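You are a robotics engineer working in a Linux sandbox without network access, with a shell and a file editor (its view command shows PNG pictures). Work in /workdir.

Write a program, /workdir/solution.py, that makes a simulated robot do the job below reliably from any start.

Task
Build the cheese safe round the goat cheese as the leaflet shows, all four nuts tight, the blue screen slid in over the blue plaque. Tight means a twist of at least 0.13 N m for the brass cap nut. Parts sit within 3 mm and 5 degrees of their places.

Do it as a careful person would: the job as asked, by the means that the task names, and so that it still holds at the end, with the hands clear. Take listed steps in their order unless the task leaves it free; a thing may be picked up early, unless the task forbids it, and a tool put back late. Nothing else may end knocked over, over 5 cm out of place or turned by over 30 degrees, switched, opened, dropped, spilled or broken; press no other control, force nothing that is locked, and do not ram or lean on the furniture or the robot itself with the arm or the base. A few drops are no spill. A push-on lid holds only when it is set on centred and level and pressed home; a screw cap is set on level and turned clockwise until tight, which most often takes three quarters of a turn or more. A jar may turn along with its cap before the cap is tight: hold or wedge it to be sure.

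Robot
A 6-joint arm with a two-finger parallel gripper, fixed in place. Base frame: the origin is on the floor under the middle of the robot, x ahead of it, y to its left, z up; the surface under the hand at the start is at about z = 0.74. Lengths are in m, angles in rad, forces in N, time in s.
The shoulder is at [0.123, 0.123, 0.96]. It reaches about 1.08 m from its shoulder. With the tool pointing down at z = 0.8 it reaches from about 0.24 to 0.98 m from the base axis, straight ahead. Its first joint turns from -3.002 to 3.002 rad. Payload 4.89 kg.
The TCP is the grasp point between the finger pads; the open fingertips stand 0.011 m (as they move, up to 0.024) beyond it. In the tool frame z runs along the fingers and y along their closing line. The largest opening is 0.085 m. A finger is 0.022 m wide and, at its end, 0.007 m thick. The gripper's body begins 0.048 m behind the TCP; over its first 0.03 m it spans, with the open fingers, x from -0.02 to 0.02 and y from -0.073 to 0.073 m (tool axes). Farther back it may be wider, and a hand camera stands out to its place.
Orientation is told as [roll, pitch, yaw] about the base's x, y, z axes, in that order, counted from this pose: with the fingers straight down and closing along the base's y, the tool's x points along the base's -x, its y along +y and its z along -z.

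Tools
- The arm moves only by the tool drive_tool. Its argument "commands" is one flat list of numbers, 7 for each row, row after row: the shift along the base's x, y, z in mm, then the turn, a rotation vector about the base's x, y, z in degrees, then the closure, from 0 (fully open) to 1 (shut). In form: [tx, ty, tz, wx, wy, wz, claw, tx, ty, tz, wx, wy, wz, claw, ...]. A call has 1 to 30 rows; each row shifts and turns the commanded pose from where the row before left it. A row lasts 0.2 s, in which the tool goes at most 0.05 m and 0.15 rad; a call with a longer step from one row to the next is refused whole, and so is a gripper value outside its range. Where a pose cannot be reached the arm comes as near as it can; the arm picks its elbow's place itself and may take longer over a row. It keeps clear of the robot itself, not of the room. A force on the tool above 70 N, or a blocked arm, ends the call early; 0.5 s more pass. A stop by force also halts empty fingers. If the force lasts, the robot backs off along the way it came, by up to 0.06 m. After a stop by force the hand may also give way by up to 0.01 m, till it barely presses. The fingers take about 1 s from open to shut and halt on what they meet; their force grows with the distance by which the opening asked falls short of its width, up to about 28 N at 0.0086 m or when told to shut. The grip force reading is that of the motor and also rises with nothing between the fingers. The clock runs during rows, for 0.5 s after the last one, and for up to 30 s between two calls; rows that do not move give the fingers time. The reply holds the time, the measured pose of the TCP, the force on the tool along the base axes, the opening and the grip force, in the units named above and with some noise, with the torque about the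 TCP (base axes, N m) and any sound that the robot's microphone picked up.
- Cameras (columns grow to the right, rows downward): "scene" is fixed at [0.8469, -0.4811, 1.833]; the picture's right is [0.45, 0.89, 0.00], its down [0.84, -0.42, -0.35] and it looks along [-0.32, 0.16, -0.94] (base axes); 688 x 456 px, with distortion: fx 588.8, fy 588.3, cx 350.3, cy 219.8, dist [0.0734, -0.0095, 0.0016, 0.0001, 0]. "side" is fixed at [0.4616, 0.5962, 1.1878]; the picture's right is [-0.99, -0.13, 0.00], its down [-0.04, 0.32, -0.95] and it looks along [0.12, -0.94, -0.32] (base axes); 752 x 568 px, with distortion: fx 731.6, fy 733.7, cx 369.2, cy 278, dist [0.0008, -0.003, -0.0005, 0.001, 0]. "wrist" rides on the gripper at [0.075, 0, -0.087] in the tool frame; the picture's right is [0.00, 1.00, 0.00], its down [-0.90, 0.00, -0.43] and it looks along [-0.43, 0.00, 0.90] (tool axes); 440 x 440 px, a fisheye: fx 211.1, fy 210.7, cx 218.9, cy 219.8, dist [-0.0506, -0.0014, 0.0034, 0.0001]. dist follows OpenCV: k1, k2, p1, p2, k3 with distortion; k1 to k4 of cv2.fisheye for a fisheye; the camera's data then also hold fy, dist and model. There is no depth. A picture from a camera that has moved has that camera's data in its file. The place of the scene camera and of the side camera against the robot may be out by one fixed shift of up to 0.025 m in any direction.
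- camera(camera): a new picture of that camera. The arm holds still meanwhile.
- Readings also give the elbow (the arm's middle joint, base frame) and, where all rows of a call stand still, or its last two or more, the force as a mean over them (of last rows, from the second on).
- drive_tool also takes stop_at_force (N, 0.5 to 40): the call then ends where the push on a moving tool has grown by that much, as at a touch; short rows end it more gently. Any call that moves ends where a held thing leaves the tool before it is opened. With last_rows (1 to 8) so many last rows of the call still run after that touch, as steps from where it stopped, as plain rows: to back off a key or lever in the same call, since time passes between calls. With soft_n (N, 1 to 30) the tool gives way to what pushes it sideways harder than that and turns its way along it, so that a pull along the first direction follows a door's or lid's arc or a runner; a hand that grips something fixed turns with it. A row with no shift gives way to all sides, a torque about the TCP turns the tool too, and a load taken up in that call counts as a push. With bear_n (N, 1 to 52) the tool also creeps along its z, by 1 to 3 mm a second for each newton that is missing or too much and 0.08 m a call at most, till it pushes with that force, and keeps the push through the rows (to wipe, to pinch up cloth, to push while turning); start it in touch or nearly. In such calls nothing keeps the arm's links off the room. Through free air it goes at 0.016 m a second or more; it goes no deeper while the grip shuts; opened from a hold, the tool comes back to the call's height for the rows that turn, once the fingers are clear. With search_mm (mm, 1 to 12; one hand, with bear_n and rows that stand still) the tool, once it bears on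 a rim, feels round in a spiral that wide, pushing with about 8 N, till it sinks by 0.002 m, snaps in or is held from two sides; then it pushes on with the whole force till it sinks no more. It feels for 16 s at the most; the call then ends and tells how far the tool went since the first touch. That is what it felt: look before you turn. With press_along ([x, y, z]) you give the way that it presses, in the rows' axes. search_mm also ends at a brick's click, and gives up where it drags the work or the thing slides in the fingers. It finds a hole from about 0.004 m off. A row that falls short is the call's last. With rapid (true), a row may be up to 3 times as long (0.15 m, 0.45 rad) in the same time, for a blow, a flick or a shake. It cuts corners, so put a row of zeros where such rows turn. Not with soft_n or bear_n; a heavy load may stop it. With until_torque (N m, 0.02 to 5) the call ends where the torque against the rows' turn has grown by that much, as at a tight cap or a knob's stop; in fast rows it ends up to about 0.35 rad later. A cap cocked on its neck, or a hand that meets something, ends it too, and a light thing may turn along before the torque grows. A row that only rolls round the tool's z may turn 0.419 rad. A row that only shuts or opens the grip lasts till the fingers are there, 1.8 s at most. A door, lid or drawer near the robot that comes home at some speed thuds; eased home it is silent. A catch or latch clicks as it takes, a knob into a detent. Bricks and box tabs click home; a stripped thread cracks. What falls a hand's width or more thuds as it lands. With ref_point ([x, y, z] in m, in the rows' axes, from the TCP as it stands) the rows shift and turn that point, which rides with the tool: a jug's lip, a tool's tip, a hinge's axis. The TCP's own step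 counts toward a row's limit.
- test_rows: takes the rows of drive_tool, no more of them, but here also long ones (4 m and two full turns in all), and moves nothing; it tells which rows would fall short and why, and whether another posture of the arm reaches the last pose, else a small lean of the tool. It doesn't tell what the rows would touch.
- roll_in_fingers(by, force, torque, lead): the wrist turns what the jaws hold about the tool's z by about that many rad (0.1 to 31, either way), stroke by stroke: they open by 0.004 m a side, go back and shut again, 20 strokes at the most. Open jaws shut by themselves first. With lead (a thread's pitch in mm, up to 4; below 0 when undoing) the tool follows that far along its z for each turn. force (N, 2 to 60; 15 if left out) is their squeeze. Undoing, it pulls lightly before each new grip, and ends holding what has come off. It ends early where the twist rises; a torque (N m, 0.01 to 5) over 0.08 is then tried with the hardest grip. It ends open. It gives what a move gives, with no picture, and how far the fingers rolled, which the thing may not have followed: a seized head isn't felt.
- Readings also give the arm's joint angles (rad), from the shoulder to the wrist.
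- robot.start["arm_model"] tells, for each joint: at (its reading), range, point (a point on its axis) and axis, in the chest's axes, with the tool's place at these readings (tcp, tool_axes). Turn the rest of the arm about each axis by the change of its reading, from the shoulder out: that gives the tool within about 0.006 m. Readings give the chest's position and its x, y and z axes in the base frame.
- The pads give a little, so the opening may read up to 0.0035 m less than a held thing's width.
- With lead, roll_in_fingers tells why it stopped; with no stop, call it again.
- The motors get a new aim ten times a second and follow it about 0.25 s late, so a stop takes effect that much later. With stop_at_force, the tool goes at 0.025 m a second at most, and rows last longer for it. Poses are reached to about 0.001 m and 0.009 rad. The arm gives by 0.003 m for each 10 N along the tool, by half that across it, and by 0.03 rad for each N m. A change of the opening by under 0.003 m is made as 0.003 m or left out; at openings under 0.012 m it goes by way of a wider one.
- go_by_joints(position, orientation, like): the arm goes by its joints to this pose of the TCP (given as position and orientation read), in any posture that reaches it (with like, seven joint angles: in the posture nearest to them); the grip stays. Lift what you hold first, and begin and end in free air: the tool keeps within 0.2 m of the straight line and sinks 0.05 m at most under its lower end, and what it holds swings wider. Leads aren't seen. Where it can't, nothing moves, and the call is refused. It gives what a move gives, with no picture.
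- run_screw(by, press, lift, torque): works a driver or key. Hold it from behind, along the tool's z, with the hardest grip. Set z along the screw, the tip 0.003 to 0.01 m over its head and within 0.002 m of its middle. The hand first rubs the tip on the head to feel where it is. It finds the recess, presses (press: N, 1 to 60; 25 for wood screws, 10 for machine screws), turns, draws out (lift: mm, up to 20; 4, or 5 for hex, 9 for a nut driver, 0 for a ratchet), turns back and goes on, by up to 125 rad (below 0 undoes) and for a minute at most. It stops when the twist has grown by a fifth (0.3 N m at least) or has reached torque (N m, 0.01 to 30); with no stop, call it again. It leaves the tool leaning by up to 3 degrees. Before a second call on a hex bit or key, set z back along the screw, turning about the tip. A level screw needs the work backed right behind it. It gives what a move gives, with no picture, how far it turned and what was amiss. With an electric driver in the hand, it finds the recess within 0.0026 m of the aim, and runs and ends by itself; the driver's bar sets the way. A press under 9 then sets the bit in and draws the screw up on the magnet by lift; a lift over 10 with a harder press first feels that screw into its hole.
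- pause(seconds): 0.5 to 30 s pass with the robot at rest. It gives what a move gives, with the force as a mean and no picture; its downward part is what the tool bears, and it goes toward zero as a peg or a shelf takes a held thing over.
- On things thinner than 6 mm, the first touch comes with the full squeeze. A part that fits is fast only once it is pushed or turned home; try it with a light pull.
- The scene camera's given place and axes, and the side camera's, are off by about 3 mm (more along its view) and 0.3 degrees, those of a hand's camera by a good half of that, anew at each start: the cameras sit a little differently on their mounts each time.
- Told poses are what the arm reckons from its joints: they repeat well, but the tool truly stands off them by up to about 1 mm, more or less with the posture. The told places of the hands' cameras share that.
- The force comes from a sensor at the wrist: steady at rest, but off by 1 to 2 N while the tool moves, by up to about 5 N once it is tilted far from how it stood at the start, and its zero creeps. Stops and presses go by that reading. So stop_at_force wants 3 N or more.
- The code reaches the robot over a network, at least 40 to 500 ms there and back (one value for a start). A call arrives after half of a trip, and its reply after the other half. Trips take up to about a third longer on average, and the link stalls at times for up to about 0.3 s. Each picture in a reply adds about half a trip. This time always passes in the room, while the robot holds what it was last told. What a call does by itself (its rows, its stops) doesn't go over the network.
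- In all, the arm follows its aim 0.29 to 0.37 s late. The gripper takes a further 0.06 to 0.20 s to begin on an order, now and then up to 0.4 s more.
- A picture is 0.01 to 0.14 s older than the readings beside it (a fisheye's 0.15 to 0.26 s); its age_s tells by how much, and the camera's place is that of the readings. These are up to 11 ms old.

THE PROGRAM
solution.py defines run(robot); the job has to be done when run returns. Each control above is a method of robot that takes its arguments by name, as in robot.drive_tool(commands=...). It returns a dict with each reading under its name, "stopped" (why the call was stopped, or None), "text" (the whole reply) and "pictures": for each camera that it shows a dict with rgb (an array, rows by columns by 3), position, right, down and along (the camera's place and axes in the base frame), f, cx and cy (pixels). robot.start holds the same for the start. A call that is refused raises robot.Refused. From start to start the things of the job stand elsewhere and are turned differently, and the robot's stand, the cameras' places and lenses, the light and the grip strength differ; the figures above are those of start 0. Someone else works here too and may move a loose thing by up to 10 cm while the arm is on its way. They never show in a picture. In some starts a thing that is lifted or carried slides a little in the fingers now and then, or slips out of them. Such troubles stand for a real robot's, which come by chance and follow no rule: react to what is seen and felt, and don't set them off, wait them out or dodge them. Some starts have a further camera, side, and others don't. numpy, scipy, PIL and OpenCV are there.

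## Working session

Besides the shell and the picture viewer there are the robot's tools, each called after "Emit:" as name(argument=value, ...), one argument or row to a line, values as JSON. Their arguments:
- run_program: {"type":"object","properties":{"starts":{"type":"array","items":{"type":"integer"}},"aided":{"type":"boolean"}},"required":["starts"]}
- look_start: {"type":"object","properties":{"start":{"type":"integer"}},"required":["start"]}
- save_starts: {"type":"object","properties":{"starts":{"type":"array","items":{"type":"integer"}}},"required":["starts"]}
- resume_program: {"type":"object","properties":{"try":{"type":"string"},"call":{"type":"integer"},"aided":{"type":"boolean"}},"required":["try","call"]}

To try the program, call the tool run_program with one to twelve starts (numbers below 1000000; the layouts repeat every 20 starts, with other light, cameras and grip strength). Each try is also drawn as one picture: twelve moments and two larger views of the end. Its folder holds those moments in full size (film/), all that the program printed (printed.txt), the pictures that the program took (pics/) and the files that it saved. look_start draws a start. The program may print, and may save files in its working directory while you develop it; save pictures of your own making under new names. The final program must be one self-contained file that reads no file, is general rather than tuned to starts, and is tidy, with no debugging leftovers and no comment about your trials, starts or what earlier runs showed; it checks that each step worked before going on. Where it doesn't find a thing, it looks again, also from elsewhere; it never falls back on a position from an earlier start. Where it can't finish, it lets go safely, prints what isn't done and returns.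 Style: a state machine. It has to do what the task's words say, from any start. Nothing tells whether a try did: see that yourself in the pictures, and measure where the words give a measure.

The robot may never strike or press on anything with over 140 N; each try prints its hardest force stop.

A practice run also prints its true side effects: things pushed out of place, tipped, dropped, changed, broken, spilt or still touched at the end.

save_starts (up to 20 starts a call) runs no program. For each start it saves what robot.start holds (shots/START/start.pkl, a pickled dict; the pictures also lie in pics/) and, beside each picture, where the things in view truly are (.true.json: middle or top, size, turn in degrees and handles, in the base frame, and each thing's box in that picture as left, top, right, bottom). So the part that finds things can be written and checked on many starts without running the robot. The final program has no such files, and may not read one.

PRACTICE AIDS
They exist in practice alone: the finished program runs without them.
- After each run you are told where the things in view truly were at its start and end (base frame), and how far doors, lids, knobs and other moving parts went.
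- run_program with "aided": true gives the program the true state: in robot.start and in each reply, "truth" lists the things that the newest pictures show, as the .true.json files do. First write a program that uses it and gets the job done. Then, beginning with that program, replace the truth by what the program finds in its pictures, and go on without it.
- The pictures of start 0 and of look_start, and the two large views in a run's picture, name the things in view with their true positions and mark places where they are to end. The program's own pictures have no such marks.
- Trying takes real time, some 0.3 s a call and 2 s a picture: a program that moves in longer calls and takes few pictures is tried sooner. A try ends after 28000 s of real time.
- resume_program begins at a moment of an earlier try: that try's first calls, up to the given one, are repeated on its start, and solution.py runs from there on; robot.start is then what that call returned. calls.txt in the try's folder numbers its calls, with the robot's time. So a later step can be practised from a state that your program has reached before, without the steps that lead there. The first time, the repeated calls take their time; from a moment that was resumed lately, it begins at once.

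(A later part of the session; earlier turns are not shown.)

Emit:
resume_program(
  try="032_start18",
  call=242,
  aided=true,
)

```text
start 18: the program ran to its end; ended at 1764 s after 477 calls; force stops 0; side effects: none; picture: runs/035_start18/film.png
truly, at the start (base frame, m): cheese safe base middle [0.398, -0.386, 0.817], turned -136.0 degrees; grooved post middle [0.441, -0.178, 0.802], turned -117.0 degrees; grooved post middle [0.645, -0.466, 0.802], turned 76.0 degrees; grooved post middle [0.267, -0.312, 0.802], turned 118.0 degrees; grooved post middle [0.583, -0.419, 0.802], turned 73.0 degrees; fly screen middle [0.689, -0.288, 0.805], turned -11.0 degrees; fly screen middle [0.696, -0.25, 0.805], turned -11.0 degrees; fly screen middle [0.703, -0.213, 0.805], turned -11.0 degrees; blue sliding screen middle [0.71, -0.176, 0.824], turned -11.0 degrees; slotted roof board middle [0.202, -0.54, 0.758], turned -135.0 degrees; dry goat cheese middle [0.378, -0.673, 0.756], turned -63.0 degrees; brass cap nut middle [0.47, -0.25, 0.751], turned 157.0 degrees; brass cap nut middle [0.17, -0.749, 0.751], turned 131.0 degrees; brass cap nut middle [0.147, -0.667, 0.751], turned 43.0 degrees; brass cap nut middle [0.593, -0.486, 0.751], turned -129.0 degrees
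truly, at the end (base frame, m): cheese safe base middle [0.398, -0.386, 0.817], turned -136.0 degrees; grooved post middle [0.4, -0.273, 0.816], turned -137.0 degrees; grooved post middle [0.511, -0.388, 0.816], turned 134.0 degrees; grooved post middle [0.285, -0.384, 0.816], turned -47.0 degrees; grooved post middle [0.396, -0.499, 0.816], turned 44.0 degrees; fly screen middle [0.455, -0.331, 0.818], turned -46.0 degrees; fly screen middle [0.341, -0.442, 0.818], turned -46.0 degrees; fly screen middle [0.646, 0.092, 0.743], turned 77.0 degrees; blue sliding screen middle [0.706, -0.169, 0.824], turned -9.0 degrees; slotted roof board middle [0.202, -0.54, 0.758], turned -135.0 degrees; dry goat cheese middle [0.398, -0.386, 0.774], turned -49.0 degrees; brass cap nut middle [0.47, -0.25, 0.751], turned 157.0 degrees; brass cap nut middle [0.17, -0.749, 0.751], turned 131.0 degrees; brass cap nut middle [0.147, -0.667, 0.751], turned 43.0 degrees; brass cap nut middle [0.593, -0.486, 0.751], turned -129.0 degrees
able
fly screen: it has to be dragged to the edge of the table
fly screen: it has to be dragged to the edge of the table
fly screen: it has to be dragged to the edge of the table
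fly screen: it has to be dragged to the edge of the table
fly screen: it has to be dragged to the edge of the table
fly screen: it has to be dragged to the edge of the table
fly screen: it has to be dragged to the edge of the table
fly screen: it has to be dragged to the edge of the table
fly screen: it has to be dragged to the edge of the table
fly screen: it has to be dragged to the edge of the table
fly screen: it has to be dragged to the edge of the table
fly screen: it has to be dragged to the edge of the table
fly screen: it has to be dragged to the edge of the table
fly screen: it has to be dragged to the edge of the table
fly screen: it has to be dragged to the edge of the table
fly screen: it has to be dragged to the edge of the table
fly screen: it has to be dragged to the edge of the table
fly screen: it has to be dragged to the edge of the table
fly screen: it has to be dragged to the edge of the table
fly screen: it has to be dragged to the edge of the table
fly screen: it has to be dragged to the edge of the table
fly screen: it has to be dragged to the edge of the table
fly screen: it has to be dragged to the edge of the table
fly screen: it has to be dragged to the edge of the table
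fly screen: it has to be dragged to the edge of the table
fly screen: it has to be dragged to the edge of the table
fly screen: it has to be dragged to the edge of the table
fly screen: it has to be dragged to the edge of the table
fly screen: the fingers missed it
fly screen: it has to be dragged to the edge of the table
fly screen: the fingers missed it
fly screen: it has to be dragged to the edge of the table
fly screen: the fingers missed it
fly screen: it has to be dragged to the edge of the table
fly screen: the fingers missed it
fly screen: the fingers missed it
fly screen: the fingers missed it
fly screen: the fingers missed it
fly screen: the fingers missed it
fly screen: the fingers missed it
fly screen: the fingers missed it
fly screen: the fingers missed it
fly screen: it has to be dragged to the edge of the table
fly screen: the fingers missed it
fly screen: the fingers missed it
fly screen: the fingers missed it
fly screen: the fingers missed it
fly screen: the fingers missed it
fly screen: the fingers missed it
Not done: 1 x fly screen, 1 x roof, 4 x nut, 1 x blue screen
```

```bash
cd /workdir && L=runs/035_start18/log.txt; grep 'NOTE drag' $L | sed 's/array//; s/ \+/ /g' | cut -c1-130 | awk 'NR<=12 || NR%5==0'; grep -A9 '== DRAG' $L | sed -n '1,22p' | cut -c1-210; grep -A14 -m1 -B7 '== GRASP' $L | cut -c1-200
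```

```text
 NOTE drag 67 [-200. -30. -58.] [-521. -338. 15.] tilt 74 true-est (([-0.1 , 0.36, -0.03]), 106)
 NOTE drag 67 [-196. -29. -56.] [-521. -338. 15.] tilt 90 true-est (([-0.32, 0.02, 0.58]), 90)
 NOTE drag 41 [-432. 58. 27.] [-521. -338. 15.] tilt 90 true-est (([-0.2 , -0.47, 0.58]), 90)
 NOTE drag 14 [-531. -211. 37.] [-521. -338. 15.] tilt 90 true-est (([ 0.19, -0.38, 0.58]), 90)
 NOTE drag 6 [-529. -291. 36.] [-521. -338. 15.] tilt 90 true-est (([-0.84, 0.02, 0.58]), 90)
 NOTE drag 2 [-528. -331. 35.] [-521. -338. 15.] tilt 90 true-est (([0.1 , 0.12, 0.58]), 90)
 NOTE drag 2 [-527. -332. 34.] [-521. -338. 15.] tilt 90 true-est (([-0.18, -0.34, 0.58]), 90)
 NOTE drag 2 [-527. -332. 34.] [-521. -338. 15.] tilt 90 true-est (([-0.23, -0.17, 0.58]), 90)
 NOTE drag 2 [-526. -333. 34.] [-521. -338. 15.] tilt 90 true-est (([-0.14, -0.2 , 0.58]), 90)
 NOTE drag 2 [-526. -333. 34.] [-521. -338. 15.] tilt 90 true-est (([-0.01, -0.3 , 0.58]), 90)
 NOTE drag 2 [-526. -333. 34.] [-521. -338. 15.] tilt 90 true-est (([-0.56, -0.11, 0.58]), 90)
 NOTE drag 2 [-526. -334. 34.] [-521. -338. 15.] tilt 90 true-est (([-0.14, -0.26, 0.58]), 90)
 NOTE drag 2 [-525. -334. 34.] [-521. -338. 15.] tilt 90 true-est (([ 0.22, -0.27, 0.58]), 90)
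 NOTE drag 2 [-524. -335. 33.] [-521. -338. 15.] tilt 90 true-est (([ 0.03, -0.65, 0.58]), 90)
 NOTE drag 2 [-524. -336. 33.] [-521. -338. 15.] tilt 90 true-est (([-0.52, 0.07, 0.58]), 90)
 NOTE drag 2 [-523. -336. 33.] [-521. -338. 15.] tilt 90 true-est (([-0.53, 0.33, 0.58]), 90)
 NOTE drag 2 [-523. -337. 33.] [-521. -338. 15.] tilt 90 true-est (([-0.72, -0.02, 0.58]), 90)
 NOTE drag 2 [-523. -338. 32.] [-521. -338. 15.] tilt 90 true-est (([-0.27, -1.04, 0.58]), 90)
 NOTE drag 2 [-522. -338. 32.] [-521. -338. 15.] tilt 90 true-est (([0.08, 0.16, 0.58]), 90)
== DRAG:fly screen call 250 t 532
   NOTE drag 67 [-200.  -30.  -58.] [-521. -338.   15.] tilt 74 true-est (array([-0.1 ,  0.36, -0.03]), 106)
  #251 drive 13 z 817.1 F [-0.9, -0.2, 0.8] w 36.0 0.1 
  #252 drive 30 3.5 z 791.6 F [-0.5, 0.3, 1.1] w 36.0 0.0 stopped in row 20: touch
  #253 drive 12 6 z 768.9 F [-1.2, -0.4, 1.5] w 36.0 0.1 
  #254 drive 7 z 798.4 F [-0.7, -0.1, 0.3] w 36.0 0.1 
   RETRY fly screen DRAG -> LOCATE #254 it has to be dragged to the edge of the table
== LOCATE:fly screen call 254 t 547
  #255 drive 9 z 963.9 F [-1.7, 0.0, 0.7] w 36.0 0.1 
== REACH_IN:fly screen call 256 t 549
== DRAG:fly screen call 256 t 549
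   NOTE drag 67 [-196.  -29.  -56.] [-521. -338.   15.] tilt 90 true-est (array([-0.32,  0.02,  0.58]), 90)
  #257 drive 18 z 782.6 F [-1.1, -0.4, 1.1] w 36.0 0.0 
  #258 drive 14 3.5 z 768.9 F [-1.1, -0.5, 0.3] w 36.0 0.0 stopped in row 12: touch
  #259 drive 30 6 z 768.5 F [-0.9, -2.7, 5.2] w 36.0 0.4 
  #260 drive 10 6 z 768.8 F [-0.7, -2.9, 6.3] w 36.0 0.5 
  #261 drive 7 z 797.0 F [-1.1, -0.3, 0.3] w 36.0 0.1 
   RETRY fly screen DRAG -> LOCATE #261 it has to be dragged to the edge of the table
== LOCATE:fly screen call 261 t 571
  #262 drive 17 z 963.5 F [-1.1, -0.1, 0.7] w 36.0 0.0 
--
== DRAG:fly screen call 263 t 575
== LOCATE:fly screen call 508 t 1234
  #509 drive 13 z 964.3 F [-0.1, -0.4, 0.2] w 36.0 0.0 
== REACH_IN:fly screen call 510 t 1237
  #511 drive 30 z 959.6 F [3.2, -5.6, 0.6] w 36.0 0.1 
  #512 drive 12 z 955.7 F [4.0, -6.7, 1.3] w 36.0 0.2 out of reach, approached as far as the arm can: row 4 (row 4: joint 4 at its end (1 is at the shoulder); short by 0.006 m and 0.0 rad)
  #513 drive 30 6 z 947.3 F [2.7, -6.1, 0.9] w 36.0 0.0 out of reach, approached as far as the arm can: row 3 (row 3: joint 4 at its end (1 is at the shoulder); short by 0.006 m and 0.017 rad)
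  #514 drive 14 6 z 939.1 F [3.2, -5.8, 0.3] w 36.0 0.1 out of reach, approached as far as the arm can: row 3 (row 3: joint 4 at its end (1 is at the shoulder); short by 0.006 m and 0.017 rad)
== GRASP:fly screen call 514 t 1249
   NOTE lying true-est [ 0.05 -0.06  0.58] 90 77.0 56
  #515 drive 3 z 939.2 F [3.25, -5.94, 0.5] w 0.0 34.9 
  #516 drive 3 z 939.2 F [3.29, -5.97, 0.62] w 18.8 0.1 
  #517 drive 8 z 941.0 F [4.2, -6.3, 0.3] w 18.8 0.0 out of reach, approached as far as the arm can: row 3 (row 3: joint 4 at its end (1 is at the shoulder); short by 0.01 m and 0.0 rad)
  #518 drive 7 z 980.4 F [3.6, -6.1, 0.3] w 18.8 0.1 
   RETRY fly screen GRASP -> LOCATE #518 the fingers missed it
== LOCATE:fly screen call 518 t 1257
  #519 drive 30 z 966.8 F [-0.5, 0.0, 0.1] w 18.8 0.0 
  #520 drive 4 z 965.2 F [-0.3, 0.1, 0.9] w 18.8 0.0 
== REACH_IN:fly screen call 521 t 1265
== DRAG:fly screen call 521 t 1265
   NOTE drag 2 [-521. -337.   32.] [-521. -338.   15.] tilt 88 true-est (array([ 0.4 ,  1.14, -0.69]), 90)
  #522 drive 13 z 786.4 F [-0.1, -0.4, 1.3] w 36.0 0.0 
  #523 drive 16 3.5 z 769.0 F [-0.3, 0.1, 1.0] w 36.0 0.1 stopped in row 16: touch
```

View /workdir/runs/035_start18/film.png

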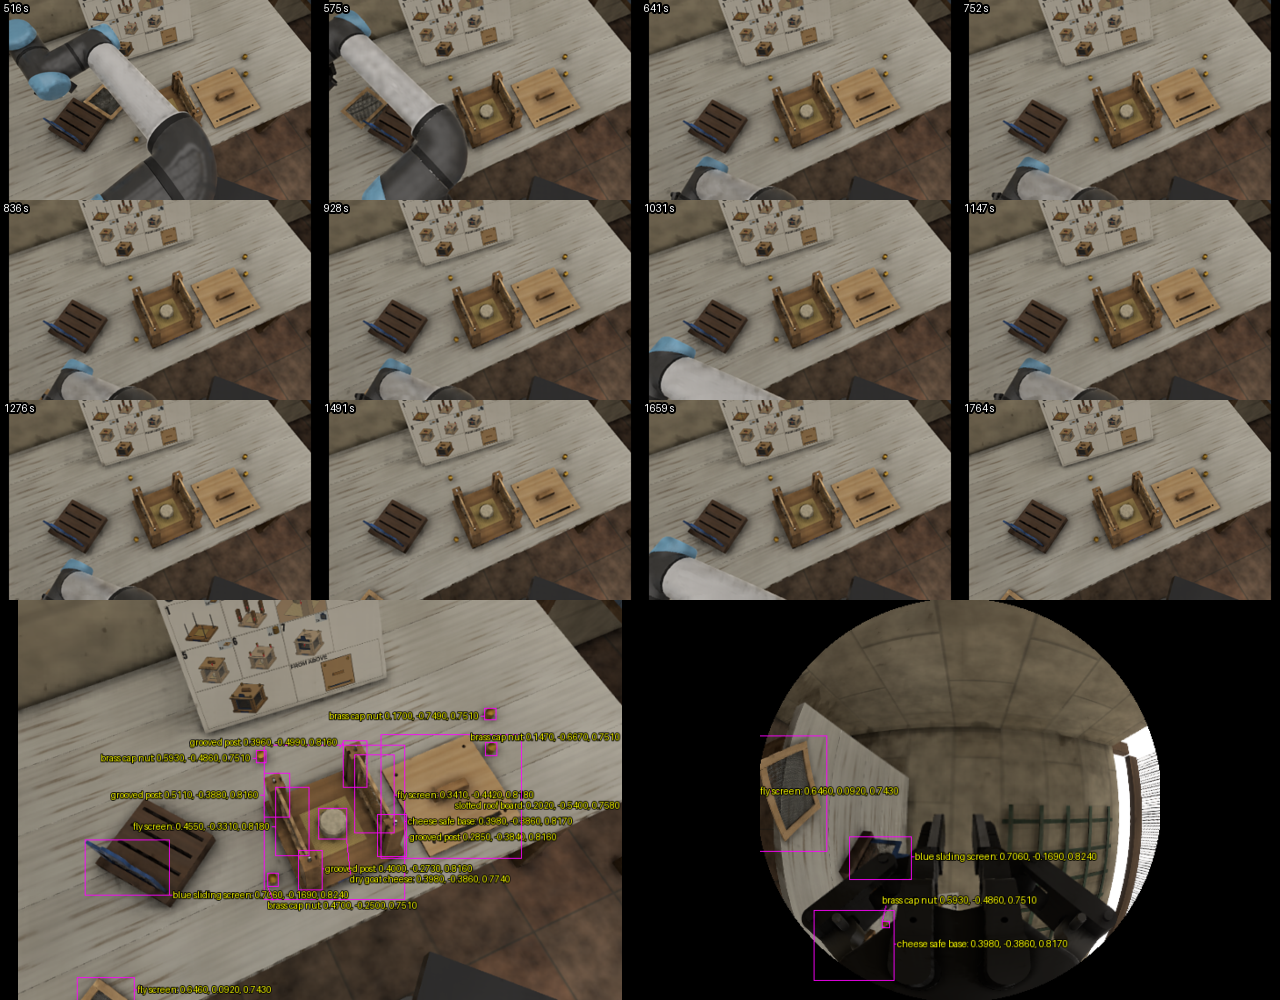

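```bash
cd /workdir; ls; wc -l src/*; cat build.sh mk.sh
```

```text
__pycache__
build.sh
cal004.pkl
cam0.py
core.py
dev.py
devjob.py
devshim.py
ds.py
e1.py
e2.py
e3.py
e4.py
ed.py
ev.sh
g1.pkl
g1.py
g2.py
l1.py
l2.py
l3.py
l4.py
lg.sh
lib0.py
mk.sh
old
pics
runs
s1.py
shots
solution.py
src
start0
t1.py
t10.py
t11.py
t12.py
t13.py
t14.py
t15.py
t16.py
t17.py
t18.py
t19.py
t2.py
t20.py
t21.py
t22.py
t23.py
t24.py
t25.py
t26.py
t27.py
t3.py
t4.py
t5.py
t6.py
t7.py
t8.py
t9.py
t_aim.py
t_b.py
t_c.py
t_cal.py
t_l.py
t_pl.py
t_r.py
t_s.py
t_s2.py
t_s3.py
truth.py
v
vw.py
x1.py
x2.py
x3.py
x4.py
x5.py
x_twist.py
   212 src/10_geometry.py
    77 src/20_parts.py
   386 src/30_vision.py
   317 src/40_detect.py
   253 src/50_arm.py
   224 src/60_kinds.py
   704 src/70_job.py
  2173 total
#!/bin/bash
cd /workdir; cat src/[0-9]*.py > core.py
#!/bin/bash
cd /workdir; ./build.sh; (cat core.py devshim.py; echo "RESUME=${1:-None}"; cat devjob.py $2) > solution.py; python3 -m py_compile solution.py
```

```bash
cd /workdir; cat src/10_geometry.py src/20_parts.py
```

```text
import copy
import enum
import functools
import itertools

import cv2
import numpy as np
from scipy import ndimage
from scipy.spatial import ConvexHull
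from scipy.spatial.transform import Rotation

MM = 0.001
DEG = np.pi / 180
QUARTER = np.pi / 2
UP = np.array([0.0, 0.0, 1.0])


# ---------------------------------------------------------------- rigid poses (4 x 4)

def pose(place=(0, 0, 0), turn=(0, 0, 0)):
    """The pose with this origin and this rotation vector."""
    matrix = np.eye(4)
    matrix[:3, :3] = cv2.Rodrigues(np.array(turn, float))[0]
    matrix[:3, 3] = place
    return matrix


def level(x, y, z, yaw=0.0):
    return pose((x, y, z), (0, 0, yaw))


def inverse(matrix):
    result = np.eye(4)
    result[:3, :3] = matrix[:3, :3].T
    result[:3, 3] = -matrix[:3, :3].T @ matrix[:3, 3]
    return result


def carry(matrix, points):
    return np.asarray(points, float) @ matrix[:3, :3].T + matrix[:3, 3]


def shifted(matrix, by):
    return pose(by) @ matrix


def turn_of(matrix):
    return Rotation.from_matrix(matrix[:3, :3]).as_rotvec()


def yaw_of(matrix):
    """The heading of a pose's y axis less a quarter turn; holds for the tool pointing down too."""
    return np.arctan2(-matrix[0, 1], matrix[1, 1])


def tilt_of(matrix):
    return np.arccos(np.clip(matrix[2, 2], -1, 1))


def is_upright(matrix):
    return tilt_of(matrix) < 5 * DEG


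def wrap(angle, period=2 * np.pi):
    return (angle + period / 2) % period - period / 2


def bearing(place):
    return np.arctan2(place[1], place[0])


def heading(angle):
    return np.array([np.cos(angle), np.sin(angle), 0.0])


def unit(vectors):
    return vectors / (np.linalg.norm(vectors, axis=-1, keepdims=True) + 1e-12)


def apart(a, b):
    """The distance of two poses in plan view."""
    return np.linalg.norm(a[:2, 3] - b[:2, 3])


DOWN = pose(turn=(0, np.pi, 0))


def tool_down(place, yaw):
    return level(*place, yaw) @ DOWN


# ---------------------------------------------------------------- shapes

class Solid:
    """A convex body: its bounding planes and its edges."""

    def __init__(self, points):
        self.points = np.asarray(points, float)
        hull = ConvexHull(self.points)
        self.planes, face = np.unique(np.round(hull.equations, 7) + 0.0, axis=0, return_inverse=True)
        face = face.ravel()
        ends, sides = [], []
        for i, j in itertools.product(range(len(face)), range(3)):
            other = hull.neighbors[i, j]
            if other > i and face[i] != face[other]:
                ends.append(self.points[np.delete(hull.simplices[i], j)])
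                sides.append((face[i], face[other]))
        self.ends, self.sides = np.array(ends), np.array(sides)

    def outline(self, eye):
        """The edges that bound the body as seen from the eye."""
        front = self.planes[:, :3] @ eye + self.planes[:, 3] > 0
        return self.ends[front[self.sides[:, 0]] != front[self.sides[:, 1]]]

    def hides(self, eye, points, grow=0.0):
        """Which of the lines from the eye to these points pass through the body."""
        start = self.planes[:, :3] @ eye + self.planes[:, 3] - grow
        slope = (points - eye) @ self.planes[:, :3].T
        cut = -start / np.where(np.abs(slope) < 1e-12, 1e-12, slope)
        enter = np.where(slope < 0, cut, 0).max(axis=1)
        leave = np.where(slope >= 0, cut, 1).min(axis=1)
        return enter < np.minimum(leave, 1)

    def distance(self, points):
        """A lower bound of the points' distances from the body, negative inside."""
        return (points @ self.planes[:, :3].T + self.planes[:, 3]).max(axis=1)


def box(xs, ys, zs):
    """A box between these limits, in mm."""
    return Solid(np.array(list(itertools.product(xs, ys, zs))) * MM)


def prism(half, outline):
    """A body of (y, z) corners that reaches this far to either side along x, in mm."""
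    return Solid(np.array([(x, y, z) for x in (-half, half) for y, z in outline]) * MM)


def turned(*rings, corners=16):
    """A body of revolution from (radius, height) pairs, in mm."""
    angles = np.arange(corners) * 2 * np.pi / corners
    return Solid(np.array([(r * np.cos(a), r * np.sin(a), z) for r, z in rings for a in angles]) * MM)


def polygon(corners, z, contrast):
    """Edges round a level patch whose corners run anticlockwise, in mm."""
    points = np.array([(x, y, z) for x, y in corners]) * MM
    return [(a, b, contrast) for a, b in zip(points, np.roll(points, -1, axis=0))]


def rectangle(x, y, half_x, half_y, z, contrast):
    signs = ((-1, -1), (1, -1), (1, 1), (-1, 1))
    return polygon([(x + i * half_x, y + j * half_y) for i, j in signs], z, contrast)


def circle(x, y, radius, z, contrast):
    angles = np.arange(12) * np.pi / 6
    return polygon(zip(x + 1.03 * radius * np.cos(angles), y + 1.03 * radius * np.sin(angles)), z, contrast)


class Shape:
    """Convex bodies, the contrast of their outline from some height (mm) up, and further edges on their top faces."""

    def __init__(self, solids, contrast=None, marks=(), outline_from=-1):
        self.solids, self.contrast, self.marks, self.outline_from = solids, contrast, list(marks), outline_from * MM
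        self.points = np.vstack([solid.points for solid in solids])
        self.middle = (self.points.min(axis=0) + self.points.max(axis=0)) / 2
        self.radius = np.linalg.norm(self.points - self.middle, axis=1).max()

    def wire(self):
        """Points along all edges."""
        return np.vstack([np.linspace(a, b, int(np.linalg.norm(b - a) / (7 * MM)) + 2) for solid in self.solids for a, b in solid.ends])


def distances(points, things):
    """Lower bounds of the points' distances from the nearest of these (shape, pose) pairs."""
    return np.min([solid.distance(carry(inverse(where), points)) for shape, where in things for solid in shape.solids], axis=0)


def gap(thing, others, enough=0.03):
    """The least distance from a (shape, pose) to any of the others, as far as it is under enough."""
    least = enough
    for other in others:
        if np.linalg.norm(carry(thing[1], thing[0].middle) - carry(other[1], other[0].middle)) < thing[0].radius + other[0].radius + least:
            for (shape, where), (against, there) in ((thing, other), (other, thing)):
                points = carry(inverse(there) @ where, shape.wire)
                points = points[np.linalg.norm(points - against.middle, axis=1) < against.radius + enough]
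                if len(points):
                    least = min(least, *(solid.distance(points).min() for solid in against.solids))
    return least


# ---------------------------------------------------------------- ways over a grid whose last axis wraps round

def spread_costs(costs, starts):
    """For each cell, what the cheapest way to it from one of the starting cells costs."""
    totals = np.full(costs.shape, np.inf)
    totals[tuple(np.transpose(starts))] = 0
    for _ in range(max(costs.shape) * 2):
        totals = np.minimum(totals, costs + ndimage.minimum_filter(totals, 3, mode=('nearest', 'nearest', 'wrap')))
    return totals


def trace_back(totals, cell):
    """The cells of the cheapest way to this one."""
    cells = [cell]
    while totals[cells[0]] > 0:
        options = [(totals[near] + 0.1 * np.abs(step).sum(), near) for step in itertools.product((-1, 0, 1), repeat=3)
                   for near in [tuple(np.add(cells[0], step) % totals.shape)] if np.abs(np.subtract(near, cells[0])[:2]).max() < 2]
        cells.insert(0, min(options)[1])
    return cells

# ---------------------------------------------------------------- the kit (mm, each part from the middle of its underside)

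TABLE = 0.74
PITCH = 80
CORNERS = ((-1, -1), (1, -1), (1, 1), (-1, 1))
RACK_SLOTS = (-57, -19, 19, 57)

BOARD = box((-104, 104), (-104, 104), (0, 18))
RODS = [box((i * PITCH - 2.5, i * PITCH + 2.5), (j * PITCH - 2.5, j * PITCH + 2.5), (18, 154)) for i, j in CORNERS]
BASE = Shape([BOARD], 'wood', rectangle(0, 0, 50.1, 50.1, 19, 'straw'))
BASE_TOP = Shape([BOARD], 'wood', BASE.marks, outline_from=17)
BASE_WITH_RODS = Shape([BOARD] + RODS)

POST_TOP = ((-15, -15), (15, -15), (15, -4), (10.5, -4), (10.5, 4), (15, 4),
            (15, 15), (4, 15), (4, 10.5), (-4, 10.5), (-4, 15), (-15, 15))
POST_BODY = [box((-15, 15), (-15, 15), (0, 124))]
POST_OUTLINE = Shape(POST_BODY, 'wood')
POST_BLANK = Shape(POST_BODY, 'wood', circle(0, 0, 3.4, 124, 'dark') + rectangle(0, 0, 15, 15, 124, 'any'))
POST = Shape(POST_BODY, 'wood', circle(0, 0, 3.4, 124, 'dark') * 2 + polygon(POST_TOP, 124, 'any'))

PANE = box((-68.5, 68.5), (-3, 3), (0, 119))
TAB = box((-24, 24), (-3, 3), (119, 158))
FLY_SCREEN = Shape([PANE], None, rectangle(0, 0, 68.5, 3, 119, 'wood'))
BLUE_SCREEN = Shape([PANE, TAB], None, rectangle(0, 0, 68.5, 3, 119, 'blue') + rectangle(0, 0, 14, 3, 158, 'blue')[::2])
STILE = Shape([box((54.5, 68.5), (-3, 3), (0, 119))], 'any')
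FRAME = Shape([box((-68.5, 68.5), (-59.5, 59.5), (-3, 3))], 'any', rectangle(0, 0, 54.5, 45.5, 3, 'any'))
ON_FRAME = pose((0, 59.5 * MM, 0), (QUARTER, 0, 0))  # a screen's pose from the middle of its frame, face up
RACK = Shape([box((-80, 80), (-75, 75), (0, 32))], 'dark')

HANDLE = Solid([(i * x * MM, j * 9 * MM, z * MM) for i, j in CORNERS for x, z in ((38, 8), (33, 31), (28, 35))])
ROOF_SLOT = rectangle(0, -PITCH, 69.5, 4, 8, 'dark')
ROOF = Shape([box((-102, 102), (-102, 102), (0, 8)), HANDLE], 'wood', ROOF_SLOT)
ROOF_TOP = Shape(ROOF.solids, None, rectangle(0, 0, 102, 102, 8, 'any') + ROOF_SLOT)

NUT = Shape([turned((9.2, 0), (9.2, 18), (5, 20.4), (1, 21))], 'brass')
CHEESE = Shape([turned((24.7, 0), (27.2, 4), (27.2, 29), (24.7, 33))], 'any')
CHEESE_ON_STRAW = Shape([turned((25.2, 0), (27.7, 4), (27.7, 29), (25.2, 33))], 'blue')
TABLE_TOP = Shape([box((-681, 681), (-360, 360), (-120, 0))], None, rectangle(0, 0, 681, 360, 0, 'pale'))
LEAFLET = Shape([prism(212, ((-96, 0), (-96, 3), (92, 266), (97, 0)))])
LEAFLET_FACE = Shape([prism(210, ((-96, 3), (92, 266), (96, 262)))], 'pale')


# ---------------------------------------------------------------- the robot (the hand in the tool's frame)

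MOUNT = pose((0.0751, 0, -0.0872)) @ pose(turn=(0, -0.445, 0)) @ pose(turn=(0, 0, QUARTER))
WIDEST = 0.085


def fingertip(opening):
    """How far the fingertips stand beyond the TCP at this opening."""
    return -0.033 + np.sqrt(0.057 ** 2 - (opening / 2 - 0.006) ** 2)


def gripper_shape(opening):
    return gripper_of(round(opening / MM))


@functools.cache
def gripper_of(millimetres):
    half, tip = millimetres / 2, fingertip(millimetres * MM) / MM

    def plate(side, half_x, outline):
        return prism(half_x, [(side * y, z) for y, z in outline])

    solids = [box((-20, 20), (-40, 40), (-100, -46))]
    for side in (-1, 1):
        solids += [
            plate(side, 11, [(half, tip), (half + 7, tip), (half + 13, tip - 7), (half + 13, tip - 42), (half, tip - 42)]),
            plate(side, 19.5, [(half + 1, tip - 38), (half + 13, tip - 38), (19, -70), (6, -70)]),
            plate(side, 14, [(half + 13, tip - 42), (half + 28, tip - 43), (61 + half / 3.5, -62 - half / 3),
                             (61 + half / 3.5, -95), (30, -95)])]
    return Shape(solids)


STAND = Shape([box((-150, 150), (-150, 150), (0, 900))])
WRIST = Shape([turned((39, -98), (45, -240), corners=10), box((-55, -30), (-17, 17), (-125, -80)), box((38, 97), (-14, 14), (-125, -81))])
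```

```bash
cd /workdir; cat src/50_arm.py
```

```text
# ---------------------------------------------------------------- the arm

SHOULDER = np.array([0.06, 0.0, 0.96])
AXIS = SHOULDER[:2]
ARM_LENGTH, WRIST_OFFSET, WRIST_LINK, TOOL_LENGTH, LINK_RADIUS = 0.817, 0.1335, 0.1, 0.242, 0.055
TWIST_LIMIT = 2.9


def swing_at(place):
    """The first joint's angle with the wrist over this place."""
    offset = place[:2] - AXIS
    return bearing(offset) - np.arcsin(WRIST_OFFSET / max(np.linalg.norm(offset), 0.2))


def wrist_of(tool):
    return tool[:3, 3] - TOOL_LENGTH * tool[:3, 2]


def twist_of(tool):
    """The last joint's angle."""
    side = heading(swing_at(wrist_of(tool)) + QUARTER)
    return np.arctan2(side @ tool[:3, 0], side @ tool[:3, 1])


def lean_of(tool):
    """The turn, in its own axes, by which a tool leans from pointing down."""
    return turn_of(inverse(tool_down(tool[:3, 3], yaw_of(tool))) @ tool)


def wrist_joints(tool):
    """The places of the wrist's joints, from the tool to the forearm."""
    wrist = wrist_of(tool)
    side = heading(swing_at(wrist) + QUARTER)
    knuckle = wrist - WRIST_LINK * unit(np.cross(tool[:3, 2], side))
    return wrist, knuckle, knuckle - WRIST_OFFSET * side


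def stretch_of(tool):
    """The share of its length to which the arm is stretched."""
    return np.linalg.norm(wrist_joints(tool)[2] - SHOULDER) / ARM_LENGTH


def links_of(tool):
    """Points along the middle of the wrist and the forearm."""
    wrist, knuckle, joint = wrist_joints(tool)
    bend = ARM_LENGTH / 2 * np.sqrt(max(1 - stretch_of(tool) ** 2, 0))
    elbow = (SHOULDER + joint) / 2 + bend * unit(np.cross(joint - SHOULDER, knuckle - joint))
    return np.vstack([np.linspace(wrist, knuckle, 3), np.linspace(knuckle, joint, 4), np.linspace(joint, elbow, 10)])


def room_for(tool, opening, things, enough):
    """How near the hand and the arm come to any of these (shape, pose) pairs, as far as it is under enough."""
    return min(distances(links_of(tool), things).min() - LINK_RADIUS,
               *(gap((shape, tool), things, enough) for shape in (gripper_shape(opening), WRIST)))


def attainable(tool):
    is_wrist_bent = abs(tool[:3, 2] @ heading(swing_at(wrist_of(tool)) + QUARTER)) < 0.85
    return is_wrist_bent and abs(twist_of(tool)) < TWIST_LIMIT and 0.27 < stretch_of(tool) < 0.985


def is_tipped(tool):
    return tilt_of(tool) < 130 * DEG


def righted(tool):
    """The pose, if it is tipped far, turned to point down a little ahead of where it was."""
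    if not is_tipped(tool):
        return tool
    upright = pose(turn=unit(np.cross(UP, tool[:3, 2])) * (np.pi - tilt_of(tool))) @ tool
    upright[:3, 3] = tool[:3, 3] + tool[:3, 2] * (0.1, 0.1, 0)
    return upright


def drawn_back(tool):
    return tool @ pose((0, 0, -0.045))


def within_reach(tool):
    """The pose, leaning outward as far as the arm needs to get there."""
    axis = heading(bearing(tool[:2, 3] - AXIS) - QUARTER)
    leaning = tool.copy()
    for angle in np.arange(0, 45, 0.5) * DEG:
        leaning[:3, :3] = pose(turn=axis * angle)[:3, :3] @ tool[:3, :3]
        if stretch_of(leaning) < 0.985:
            break
    return leaning


def between(start, goal, share):
    """A pose on the straight way between two poses."""
    change = inverse(start) @ goal
    return start @ pose(share * change[:3, 3], share * turn_of(change))


def swung(start, goal, share):
    """A pose on an arc round the arm's axis that keeps the last joint within its range."""
    def terms(tool):
        offset = tool[:2, 3] - AXIS
        twist = twist_of(tool)
        slip = wrap(swing_at(tool[:3, 3]) - yaw_of(tool) - twist)
        return np.array([np.linalg.norm(offset), bearing(offset), tool[2, 3], twist + slip, *lean_of(tool)])

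    radius, angle, z, twist, *lean = terms(start) * (1 - share) + terms(goal) * share
    place = np.array([*AXIS, z]) + radius * heading(angle)
    return tool_down(place, swing_at(place) - twist) @ pose(turn=lean)


def way(path, start, goal, step, eased=True):
    """Poses along a path, at most a step apart, that start and end gently."""
    coarse = [path(start, goal, share) for share in np.linspace(0, 1, 9)]
    changes = [inverse(a) @ b for a, b in zip(coarse, coarse[1:])]
    length = 8 * max(max(np.linalg.norm(change[:3, 3]) / step, np.linalg.norm(turn_of(change)) / 0.135) for change in changes)
    count = int(length) + 1
    speeds = np.array([0.3, 0.7] + [1.0] * (count - 1) + [0.7, 0.3] if eased and count > 1 else [1.0] * count)
    return [path(start, goal, share) for share in np.cumsum(speeds) / speeds.sum()]


class Setback(Exception):
    """A step did not go as planned."""


class Arm:
    """Moves the tool through poses and keeps the newest readings."""

    def __init__(self, robot):
        self.robot, self.reading = robot, robot.start
        self.aim, self.closure = self.told, 0.0

    @property
    def told(self):
        turn = Rotation.from_euler('xyz', self.reading['orientation']).as_rotvec()
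        return pose(self.reading['position'], turn) @ DOWN

    @property
    def opening(self):
        return self.reading['gripper_width']

    @property
    def is_squeezing(self):
        return self.reading['gripper_force'] > 2

    def send(self, poses, **options):
        """One call with a row for each pose. Returns why it was stopped, if it was."""
        stations = [self.aim] + poses
        rows = [[*((b - a)[:3, 3] / MM), *(turn_of(b @ inverse(a)) / DEG), self.closure] for a, b in zip(stations, poses)]
        self.reading = self.robot.drive_tool(commands=np.round(rows, 4).ravel().tolist(), **options)
        return self.reading['stopped']

    def drive(self, poses, **options):
        """Goes through these poses. Tells whether it got there without the touch that the options ask for."""
        for first in range(0, len(poses), 30):
            start, batch = self.aim, poses[first:first + 30]
            stopped = self.send(batch, **options)
            if stopped and "row's line" in stopped:
                line = (batch[-1] - start)[:3, 3]
                self.aim = between(start, batch[-1], (self.told - start)[:3, 3] @ line / max(line @ line, 1e-12))
                return False
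            if stopped:
                self.aim = self.told
                raise Setback(stopped)
            self.aim = batch[-1]
        self.resync()
        return True

    def resync(self):
        """Rows are relative, so the commanded pose is only known through where the tool comes to rest."""
        change = inverse(self.aim) @ self.told
        far = np.linalg.norm(change[:3, 3]) > 1.5 * MM or np.linalg.norm(turn_of(change)) > 0.01
        self.aim = between(self.aim, self.told, 1.0 if far else 0.3)

    def follow(self, poses):
        self.drive(poses + poses[-1:])

    def move(self, goal, step=0.04):
        self.follow(way(between, self.aim, goal, step))

    def rise(self, by, step=0.015):
        self.move(within_reach(shifted(self.aim, UP * by)), step)

    def creep(self, goal, force=4, step=2 * MM):
        """Goes slowly and stops at a touch. Tells whether the goal was reached without one."""
        return self.drive(way(between, self.aim, goal, step, eased=False), stop_at_force=force)

    def settle(self, goal, tip):
        """Corrects the pose in small steps, so that a point given in the tool's frame comes to lie as at the goal."""
        for attempt in range(4):
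            told = self.told
            turn, miss = turn_of(goal @ inverse(told)), carry(goal, tip) - carry(told, tip)
            if attempt < 2 and np.abs(turn).max() > 0.0055:
                self.move(goal @ inverse(told) @ self.aim, 5 * MM)
            elif np.abs(miss[:2]).max() > 0.55 * MM or abs(miss[2]) > 1.5 * MM:
                self.move(shifted(self.aim, miss), 5 * MM)
            else:
                break

    def feel_in(self, width):
        """Bears down and feels round in a spiral, this many mm wide, for a way in."""
        self.send([self.aim], bear_n=7, search_mm=width, press_along=[0, 0, -1])
        self.aim = self.told

    def bear_along(self, poses):
        """Goes through these poses while bearing down lightly."""
        self.drive([self.aim] * 3 + poses + poses[-1:], bear_n=6)

    def roll(self, **options):
        """Turns what lies between the fingers. Returns how far, and whether the twist asked for was reached."""
        self.reading = self.robot.roll_in_fingers(**options)
        self.aim = self.told
        return abs(self.reading['fingers rolled']), 'rose to the torque' in (self.reading['stopped'] or '')

    def route(self, goal, height):
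        """Poses that rise to a height, swing over the goal and sink to it."""
        above_start, above_goal = (shifted(where, UP * max(height - where[2, 3], 0)) for where in (self.aim, goal))
        stations, poses = (self.aim, above_start, righted(above_start), righted(above_goal), above_goal, goal), []
        for path, start, end in zip((between, between, swung, between, between), stations, stations[1:]):
            if not np.allclose(start, end, atol=1e-4):
                poses += way(lambda *ends: within_reach(path(*ends)), start, end, 0.044)
        return poses or [goal]

    def set_opening(self, opening):
        self.closure = float(np.interp(opening / MM, (0, 8.4, 17.1, 25.2, 42.3, 64.4, 85), (1, 0.9, 0.8, 0.7, 0.5, 0.25, 0)))

    def grip(self, opening):
        self.set_opening(opening)
        self.drive([self.aim] * 3)


class HandCamera:
    """Takes pictures and places them in the frame of the arm's own readings."""

    def __init__(self, arm):
        self.arm, self.mount, self.white, self.errors = arm, MOUNT, None, []

    def shoot(self):
        picture = self.arm.robot.camera(camera='wrist')['pictures']['wrist']
        tool, told = camera_of(picture) @ inverse(MOUNT), self.arm.told
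        self.errors.append([*(tool - told)[:3, 3], *turn_of(tool @ inverse(told))])
        return picture, self.arm.opening

    def develop(self, picture, opening):
        error = np.mean(self.errors, axis=0)
        given = camera_of(picture) @ inverse(MOUNT)
        tool = pose(turn=-error[3:]) @ given
        tool[:3, 3] = given[:3, 3] - error[:3]
        view = View(picture, tool, opening, self.mount, self.white)
        self.white = view.white
        return view

    def look(self):
        return self.develop(*self.shoot())
```

```bash
cd /workdir; cat src/60_kinds.py
```

```text
# ---------------------------------------------------------------- the kinds of parts

LEANS = (0, -12, 12, -24, 24)
ROUND = tuple(turns(15))


def is_raised(where):
    return where[2, 3] > TABLE + 0.008


def is_centred(hold):
    return abs(hold[0, 3]) < 0.02


class Part:
    """A kind of part: how it is found, held and put in. Lengths are in mm."""

    symmetry = (0.0,)   # turns that leave it looking the same
    squeeze = 0         # the opening asked while it is held
    offsets = (0,)      # places along its x at which it may be gripped
    sides = (0.0,)      # turns of the hand about it
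    scoop = None        # the (x, z) of the fingertips in the slanting hold by which it is stood up after a fall
    carrying_sides = (0.0, np.pi)  # turns of the hand about it as it lies
    perch = None        # the height at which it may come to lie on the safe
    nudges = ()         # the spots beside its seat that are tried when it does not enter
    leeway = 4          # how far it may slide in the fingers before it is gripped anew
    seated = 2.2        # the height over its seat at which it counts as put in
    proud = 4.5         # the same, as it shows in a picture from above
    is_watched = False  # whether the hand camera can tell how it lies in the fingers

    def hold(self, x, z, side, lean, overlap=0):
        """The tool's pose in the part's frame, with the fingertips reaching this far past a point."""
        reach = fingertip(self.width * MM) - overlap * MM
        return tool_down((x * MM, 0, z * MM), side) @ pose(turn=(0, lean * DEG, 0)) @ pose((0, 0, -reach))

    def slanting_hold(self):
        return self.hold(*self.scoop, 0, -45)

    def holds(self, where):
        """The ways to take it as it stands or lies: a cost, the hold and its poses that look alike, cheapest first."""
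        if is_upright(where):
            alike = [where @ level(0, 0, 0, turn) for turn in self.symmetry]
            options = [(abs(lean) / 6 + abs(x) / 3, self.hold(x, self.tips + self.bite / 2 + abs(lean) / 8, side, lean, self.bite / 2))
                       for lean, x, side in itertools.product(LEANS, self.offsets, self.sides)]
        else:
            alike, options = self.either_end(where), [(0, self.slanting_hold())] + self.carrying_holds()
        return [(cost, hold, alike) for cost, hold in sorted(options, key=lambda option: option[0])]

    def carrying_holds(self):
        """Holds, with their costs, by which a lying part is taken to a place where it can be stood up."""
        return [(10 + abs(lean) / 6 + abs(x) / 3 + 4 * abs(np.sin(side)) + 4 * abs(np.sin(2 * side)),
                 inverse(lying(self.shape)) @ level(0, 0, 0, side) @ self.hold(x, 10 + abs(lean) / 15, 0, lean, 6))
                for lean, x, side in itertools.product((0, -15, 15, -30, 30), self.offsets, self.carrying_sides)]

    def either_end(self, where):
        """The poses that a lying part cannot be told from."""
        return [where, where @ pose((0, 0, 2 * self.shape.middle[2]), (np.pi, 0, 0))]

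    def middle(self, where):
        return carry(where, self.shape.middle)

    def find(self, views, centre, half, floor):
        """The rough poses of such parts on a level top."""
        return []

    def find_fallen(self, views, centre, half, floor):
        """The rough poses of such parts that have fallen over, where find does not see them."""
        return []

    def refine(self, view, where):
        """Its exact pose from a close view, or None if it is not there."""
        where, share = fit(view, self.shape, where, resting(where, 0.1), (4, 3, 2))
        return where if share > 0.55 else None

    def miss(self, view, where):
        """Its true pose from the one assumed, as seen once the fingers have closed on it."""
        return np.eye(4)

    def is_home(self, off):
        """Whether a part seen at this pose from its seat is in its place."""
        return off[2, 3] < self.proud * MM


class Post(Part):
    name, shape = 'post', POST
    seen_held = Shape(POST_BODY, 'any', POST.marks)
    width, wide, tips, bite = 30, 48, 91, 33
    sides, scoop = tuple(turns(90)), (3, 95)
    nudges = (*ring(1.9, 4), *ring(3.2, 8))
    entry, proud, leeway, is_watched = 140, 3.2, 10, True
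    seats = [level(i * PITCH * MM, j * PITCH * MM, 14 * MM, k * QUARTER) for k, (i, j) in enumerate(CORNERS)]
    find, find_fallen = staticmethod(find_posts), staticmethod(find_lying_posts)

    def refine(self, view, where):
        if not is_upright(where):
            where, share = fit(view, POST_OUTLINE, where)
        elif is_raised(where):
            where, share = fit(view, self.seen_held, where, (MM, MM, 2 * MM, 1e-6, 1e-6, 0.03), (3, 2))
        else:
            where, share = fit_post(view, where)
        return where if share > 0.6 else None


class Cheese(Part):
    name, shape = 'cheese', CHEESE
    seen_held = CHEESE_ON_STRAW
    width, wide, tips, bite = 53, 80, 6, 22
    symmetry, squeeze, perch = ROUND, 49.5, 18
    entry, seated = 0, 26
    seats = [level(0, 0, 18 * MM)]
    find = staticmethod(find_cheese)

    def refine(self, view, where):
        for spot in find_cheese([view], where[:3, 3], 0.02, where[2, 3]):
            spot = level(*spot[:3, 3], yaw_of(where))
            return fit(view, CHEESE_ON_STRAW if is_raised(spot) else CHEESE, spot, resting(spot, 0), (6, 4, 3, 2))[0]
        return None

    def is_home(self, off):
        return np.linalg.norm(off[:2, 3]) < 2 * MM


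class FlyScreen(Part):
    name, shape, rail, face = 'fly screen', FLY_SCREEN, 'pine', 'wood'
    seen_held = Shape([PANE], 'any', rectangle(0, 0, 68.5, 3, 119, 'any'))
    width, wide, tips, bite = 6, 19, 95, 24
    symmetry, offsets = (0.0, np.pi), (0, -44)
    entry, seated = 120, 26
    nudges = ((0, 0), (1.4, 0), (-1.4, 0), (0, 1.2), (0, -1.2), (2.6, 0), (-2.6, 0))
    seats = [level(0, 0, 0, k * QUARTER) @ level(0, -PITCH * MM, 18 * MM) for k in (1, 2, 3)]
    spreads = (MM, 3 * MM, 0.5 * MM, 1e-6, 1e-6, 0.03)

    def either_end(self, where):
        return [where, where @ inverse(ON_FRAME) @ level(0, 0, 0, np.pi) @ ON_FRAME]

    def top_end(self, views, ends):
        """Of the two poses that a frame allows, the one to go by."""
        return min(ends, key=tilt_of)

    def find_fallen(self, views, centre, half, floor):
        found = [self.top_end(views, FlyScreen.either_end(self, where @ ON_FRAME)) for where in find_frames(views, self.face, centre, half, floor)]
        return [level(*where[:3, 3], yaw_of(where)) if is_upright(where) else where for where in found]

    def stands_at(self, views, where):
        """Whether the views show its top rail at about this pose."""
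        rail = np.array([(x, 0, 118) for x in range(-45, 46, 10)]) * MM
        return surface([nearest_view(views, where)], self.rail, carry(where, rail)).mean() > 0

    def seek(self, view, where):
        """Slides a rough pose along the top rail until both ends match."""
        where, _ = fit(view, self.shape, where, self.spreads, (4, 3, 2))
        ends = Edges(view, Shape(self.shape.solids, None, self.shape.marks[1:4:2]), where, spacing=1, hidden_too=True)
        options = [where @ level(x * MM, 0, 0) for x in range(-30, 31)]
        scores = ndimage.uniform_filter1d([ends.score(inverse(view.camera) @ option) for option in options], 3)
        return options[np.argmax(scores)]

    def refine(self, view, where):
        if not is_upright(where):
            return where if fit(view, FRAME, where @ inverse(ON_FRAME), reaches=(2,))[1] > 0.55 else None
        where, share = fit(view, self.shape, where, self.spreads, (3, 2))
        return where if share > 0.55 else None

    def miss(self, view, where):
        """Out of its slot it can shift lengthwise, which shows on its stile under the camera."""
        side = level(0, 0, 0, np.pi * (carry(inverse(where), view.eye)[0] < 0))
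        if not (is_raised(where) and is_upright(where)) or carry(inverse(where @ side), view.eye)[0] > 0.1:
            return np.eye(4)
        shifts = np.arange(-30, 30, 0.5)
        scores = [evidence(view, STILE, where @ side @ level(shift * MM, 0, 0)) - 0.006 * abs(shift) for shift in shifts]
        return level(side[0, 0] * shifts[np.argmax(ndimage.gaussian_filter1d(scores, 1))] * MM, 0, 0)


class Roof(Part):
    name, shape = 'roof', ROOF
    seen_held = Shape(ROOF.solids[:1], 'any', ROOF_SLOT + [edge for i, j in CORNERS for edge in circle(i * PITCH, j * PITCH, 3.5, 8, 'dark')])
    width, wide, tips, bite = 18, 45, 12, 22
    sides, perch = (0.0, np.pi), 154
    entry, seated, is_watched = 16, 3, True
    seats = [level(0, 0, 138 * MM)]
    find = staticmethod(find_roof)


class Nut(Part):
    name, shape = 'nut', NUT
    seen_held = NUT
    width, wide, tips, bite = 18, 36, 3.5, 14
    symmetry, offsets, perch = ROUND, (0, -6, 6), 146
    scoop, carrying_sides = (-1, 10), ROUND
    entry, seated = 8, 7
    seats = [level(i * PITCH * MM, j * PITCH * MM, 146 * MM) for i, j in CORNERS]
    find = staticmethod(find_nuts)

    def either_end(self, where):
        return [where]

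    def refine(self, view, where):
        """Its outline also tells whether it stands or lies, and which way its dome points."""
        spot = level(*self.middle(where)[:2], carry(where, NUT.points)[:, 2].min(), yaw_of(where))
        fits = [fit(view, NUT, spot, resting(spot, 0), (4, 3, 2))]
        fits += [fit(view, NUT, spot @ level(0, 0, 0, yaw) @ lying(NUT), reaches=(4, 3, 2)) for yaw in turns(30)]
        where, share = min(fits, key=lambda pair: misfit(view, NUT, pair[0]) - 0.15 * is_upright(pair[0]))
        return where if share > 0.55 else None


class BlueScreen(FlyScreen):
    name, shape, rail, face = 'blue screen', BLUE_SCREEN, 'blue', 'blue'
    seen_held = Shape([PANE, TAB], 'blue', BLUE_SCREEN.marks)
    tips, bite = 133, 25
    offsets = (0,)
    entry = 128
    seats = [level(0, -PITCH * MM, 18 * MM)]

    def either_end(self, where):
        return [where]

    def top_end(self, views, ends):
        tab = np.insert(spots((-12, 0, 12), (130, 140, 150)), 1, 0, axis=1) * MM
        return max(ends, key=lambda end: surface(views, 'blue', carry(end, tab)).mean())


POSTS, CHEESES, FLY_SCREENS, ROOFS, NUTS, BLUE_SCREENS = ORDER = Post(), Cheese(), FlyScreen(), Roof(), Nut(), BlueScreen()
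RACKED = (FLY_SCREENS, FLY_SCREENS, FLY_SCREENS, BLUE_SCREENS)
```

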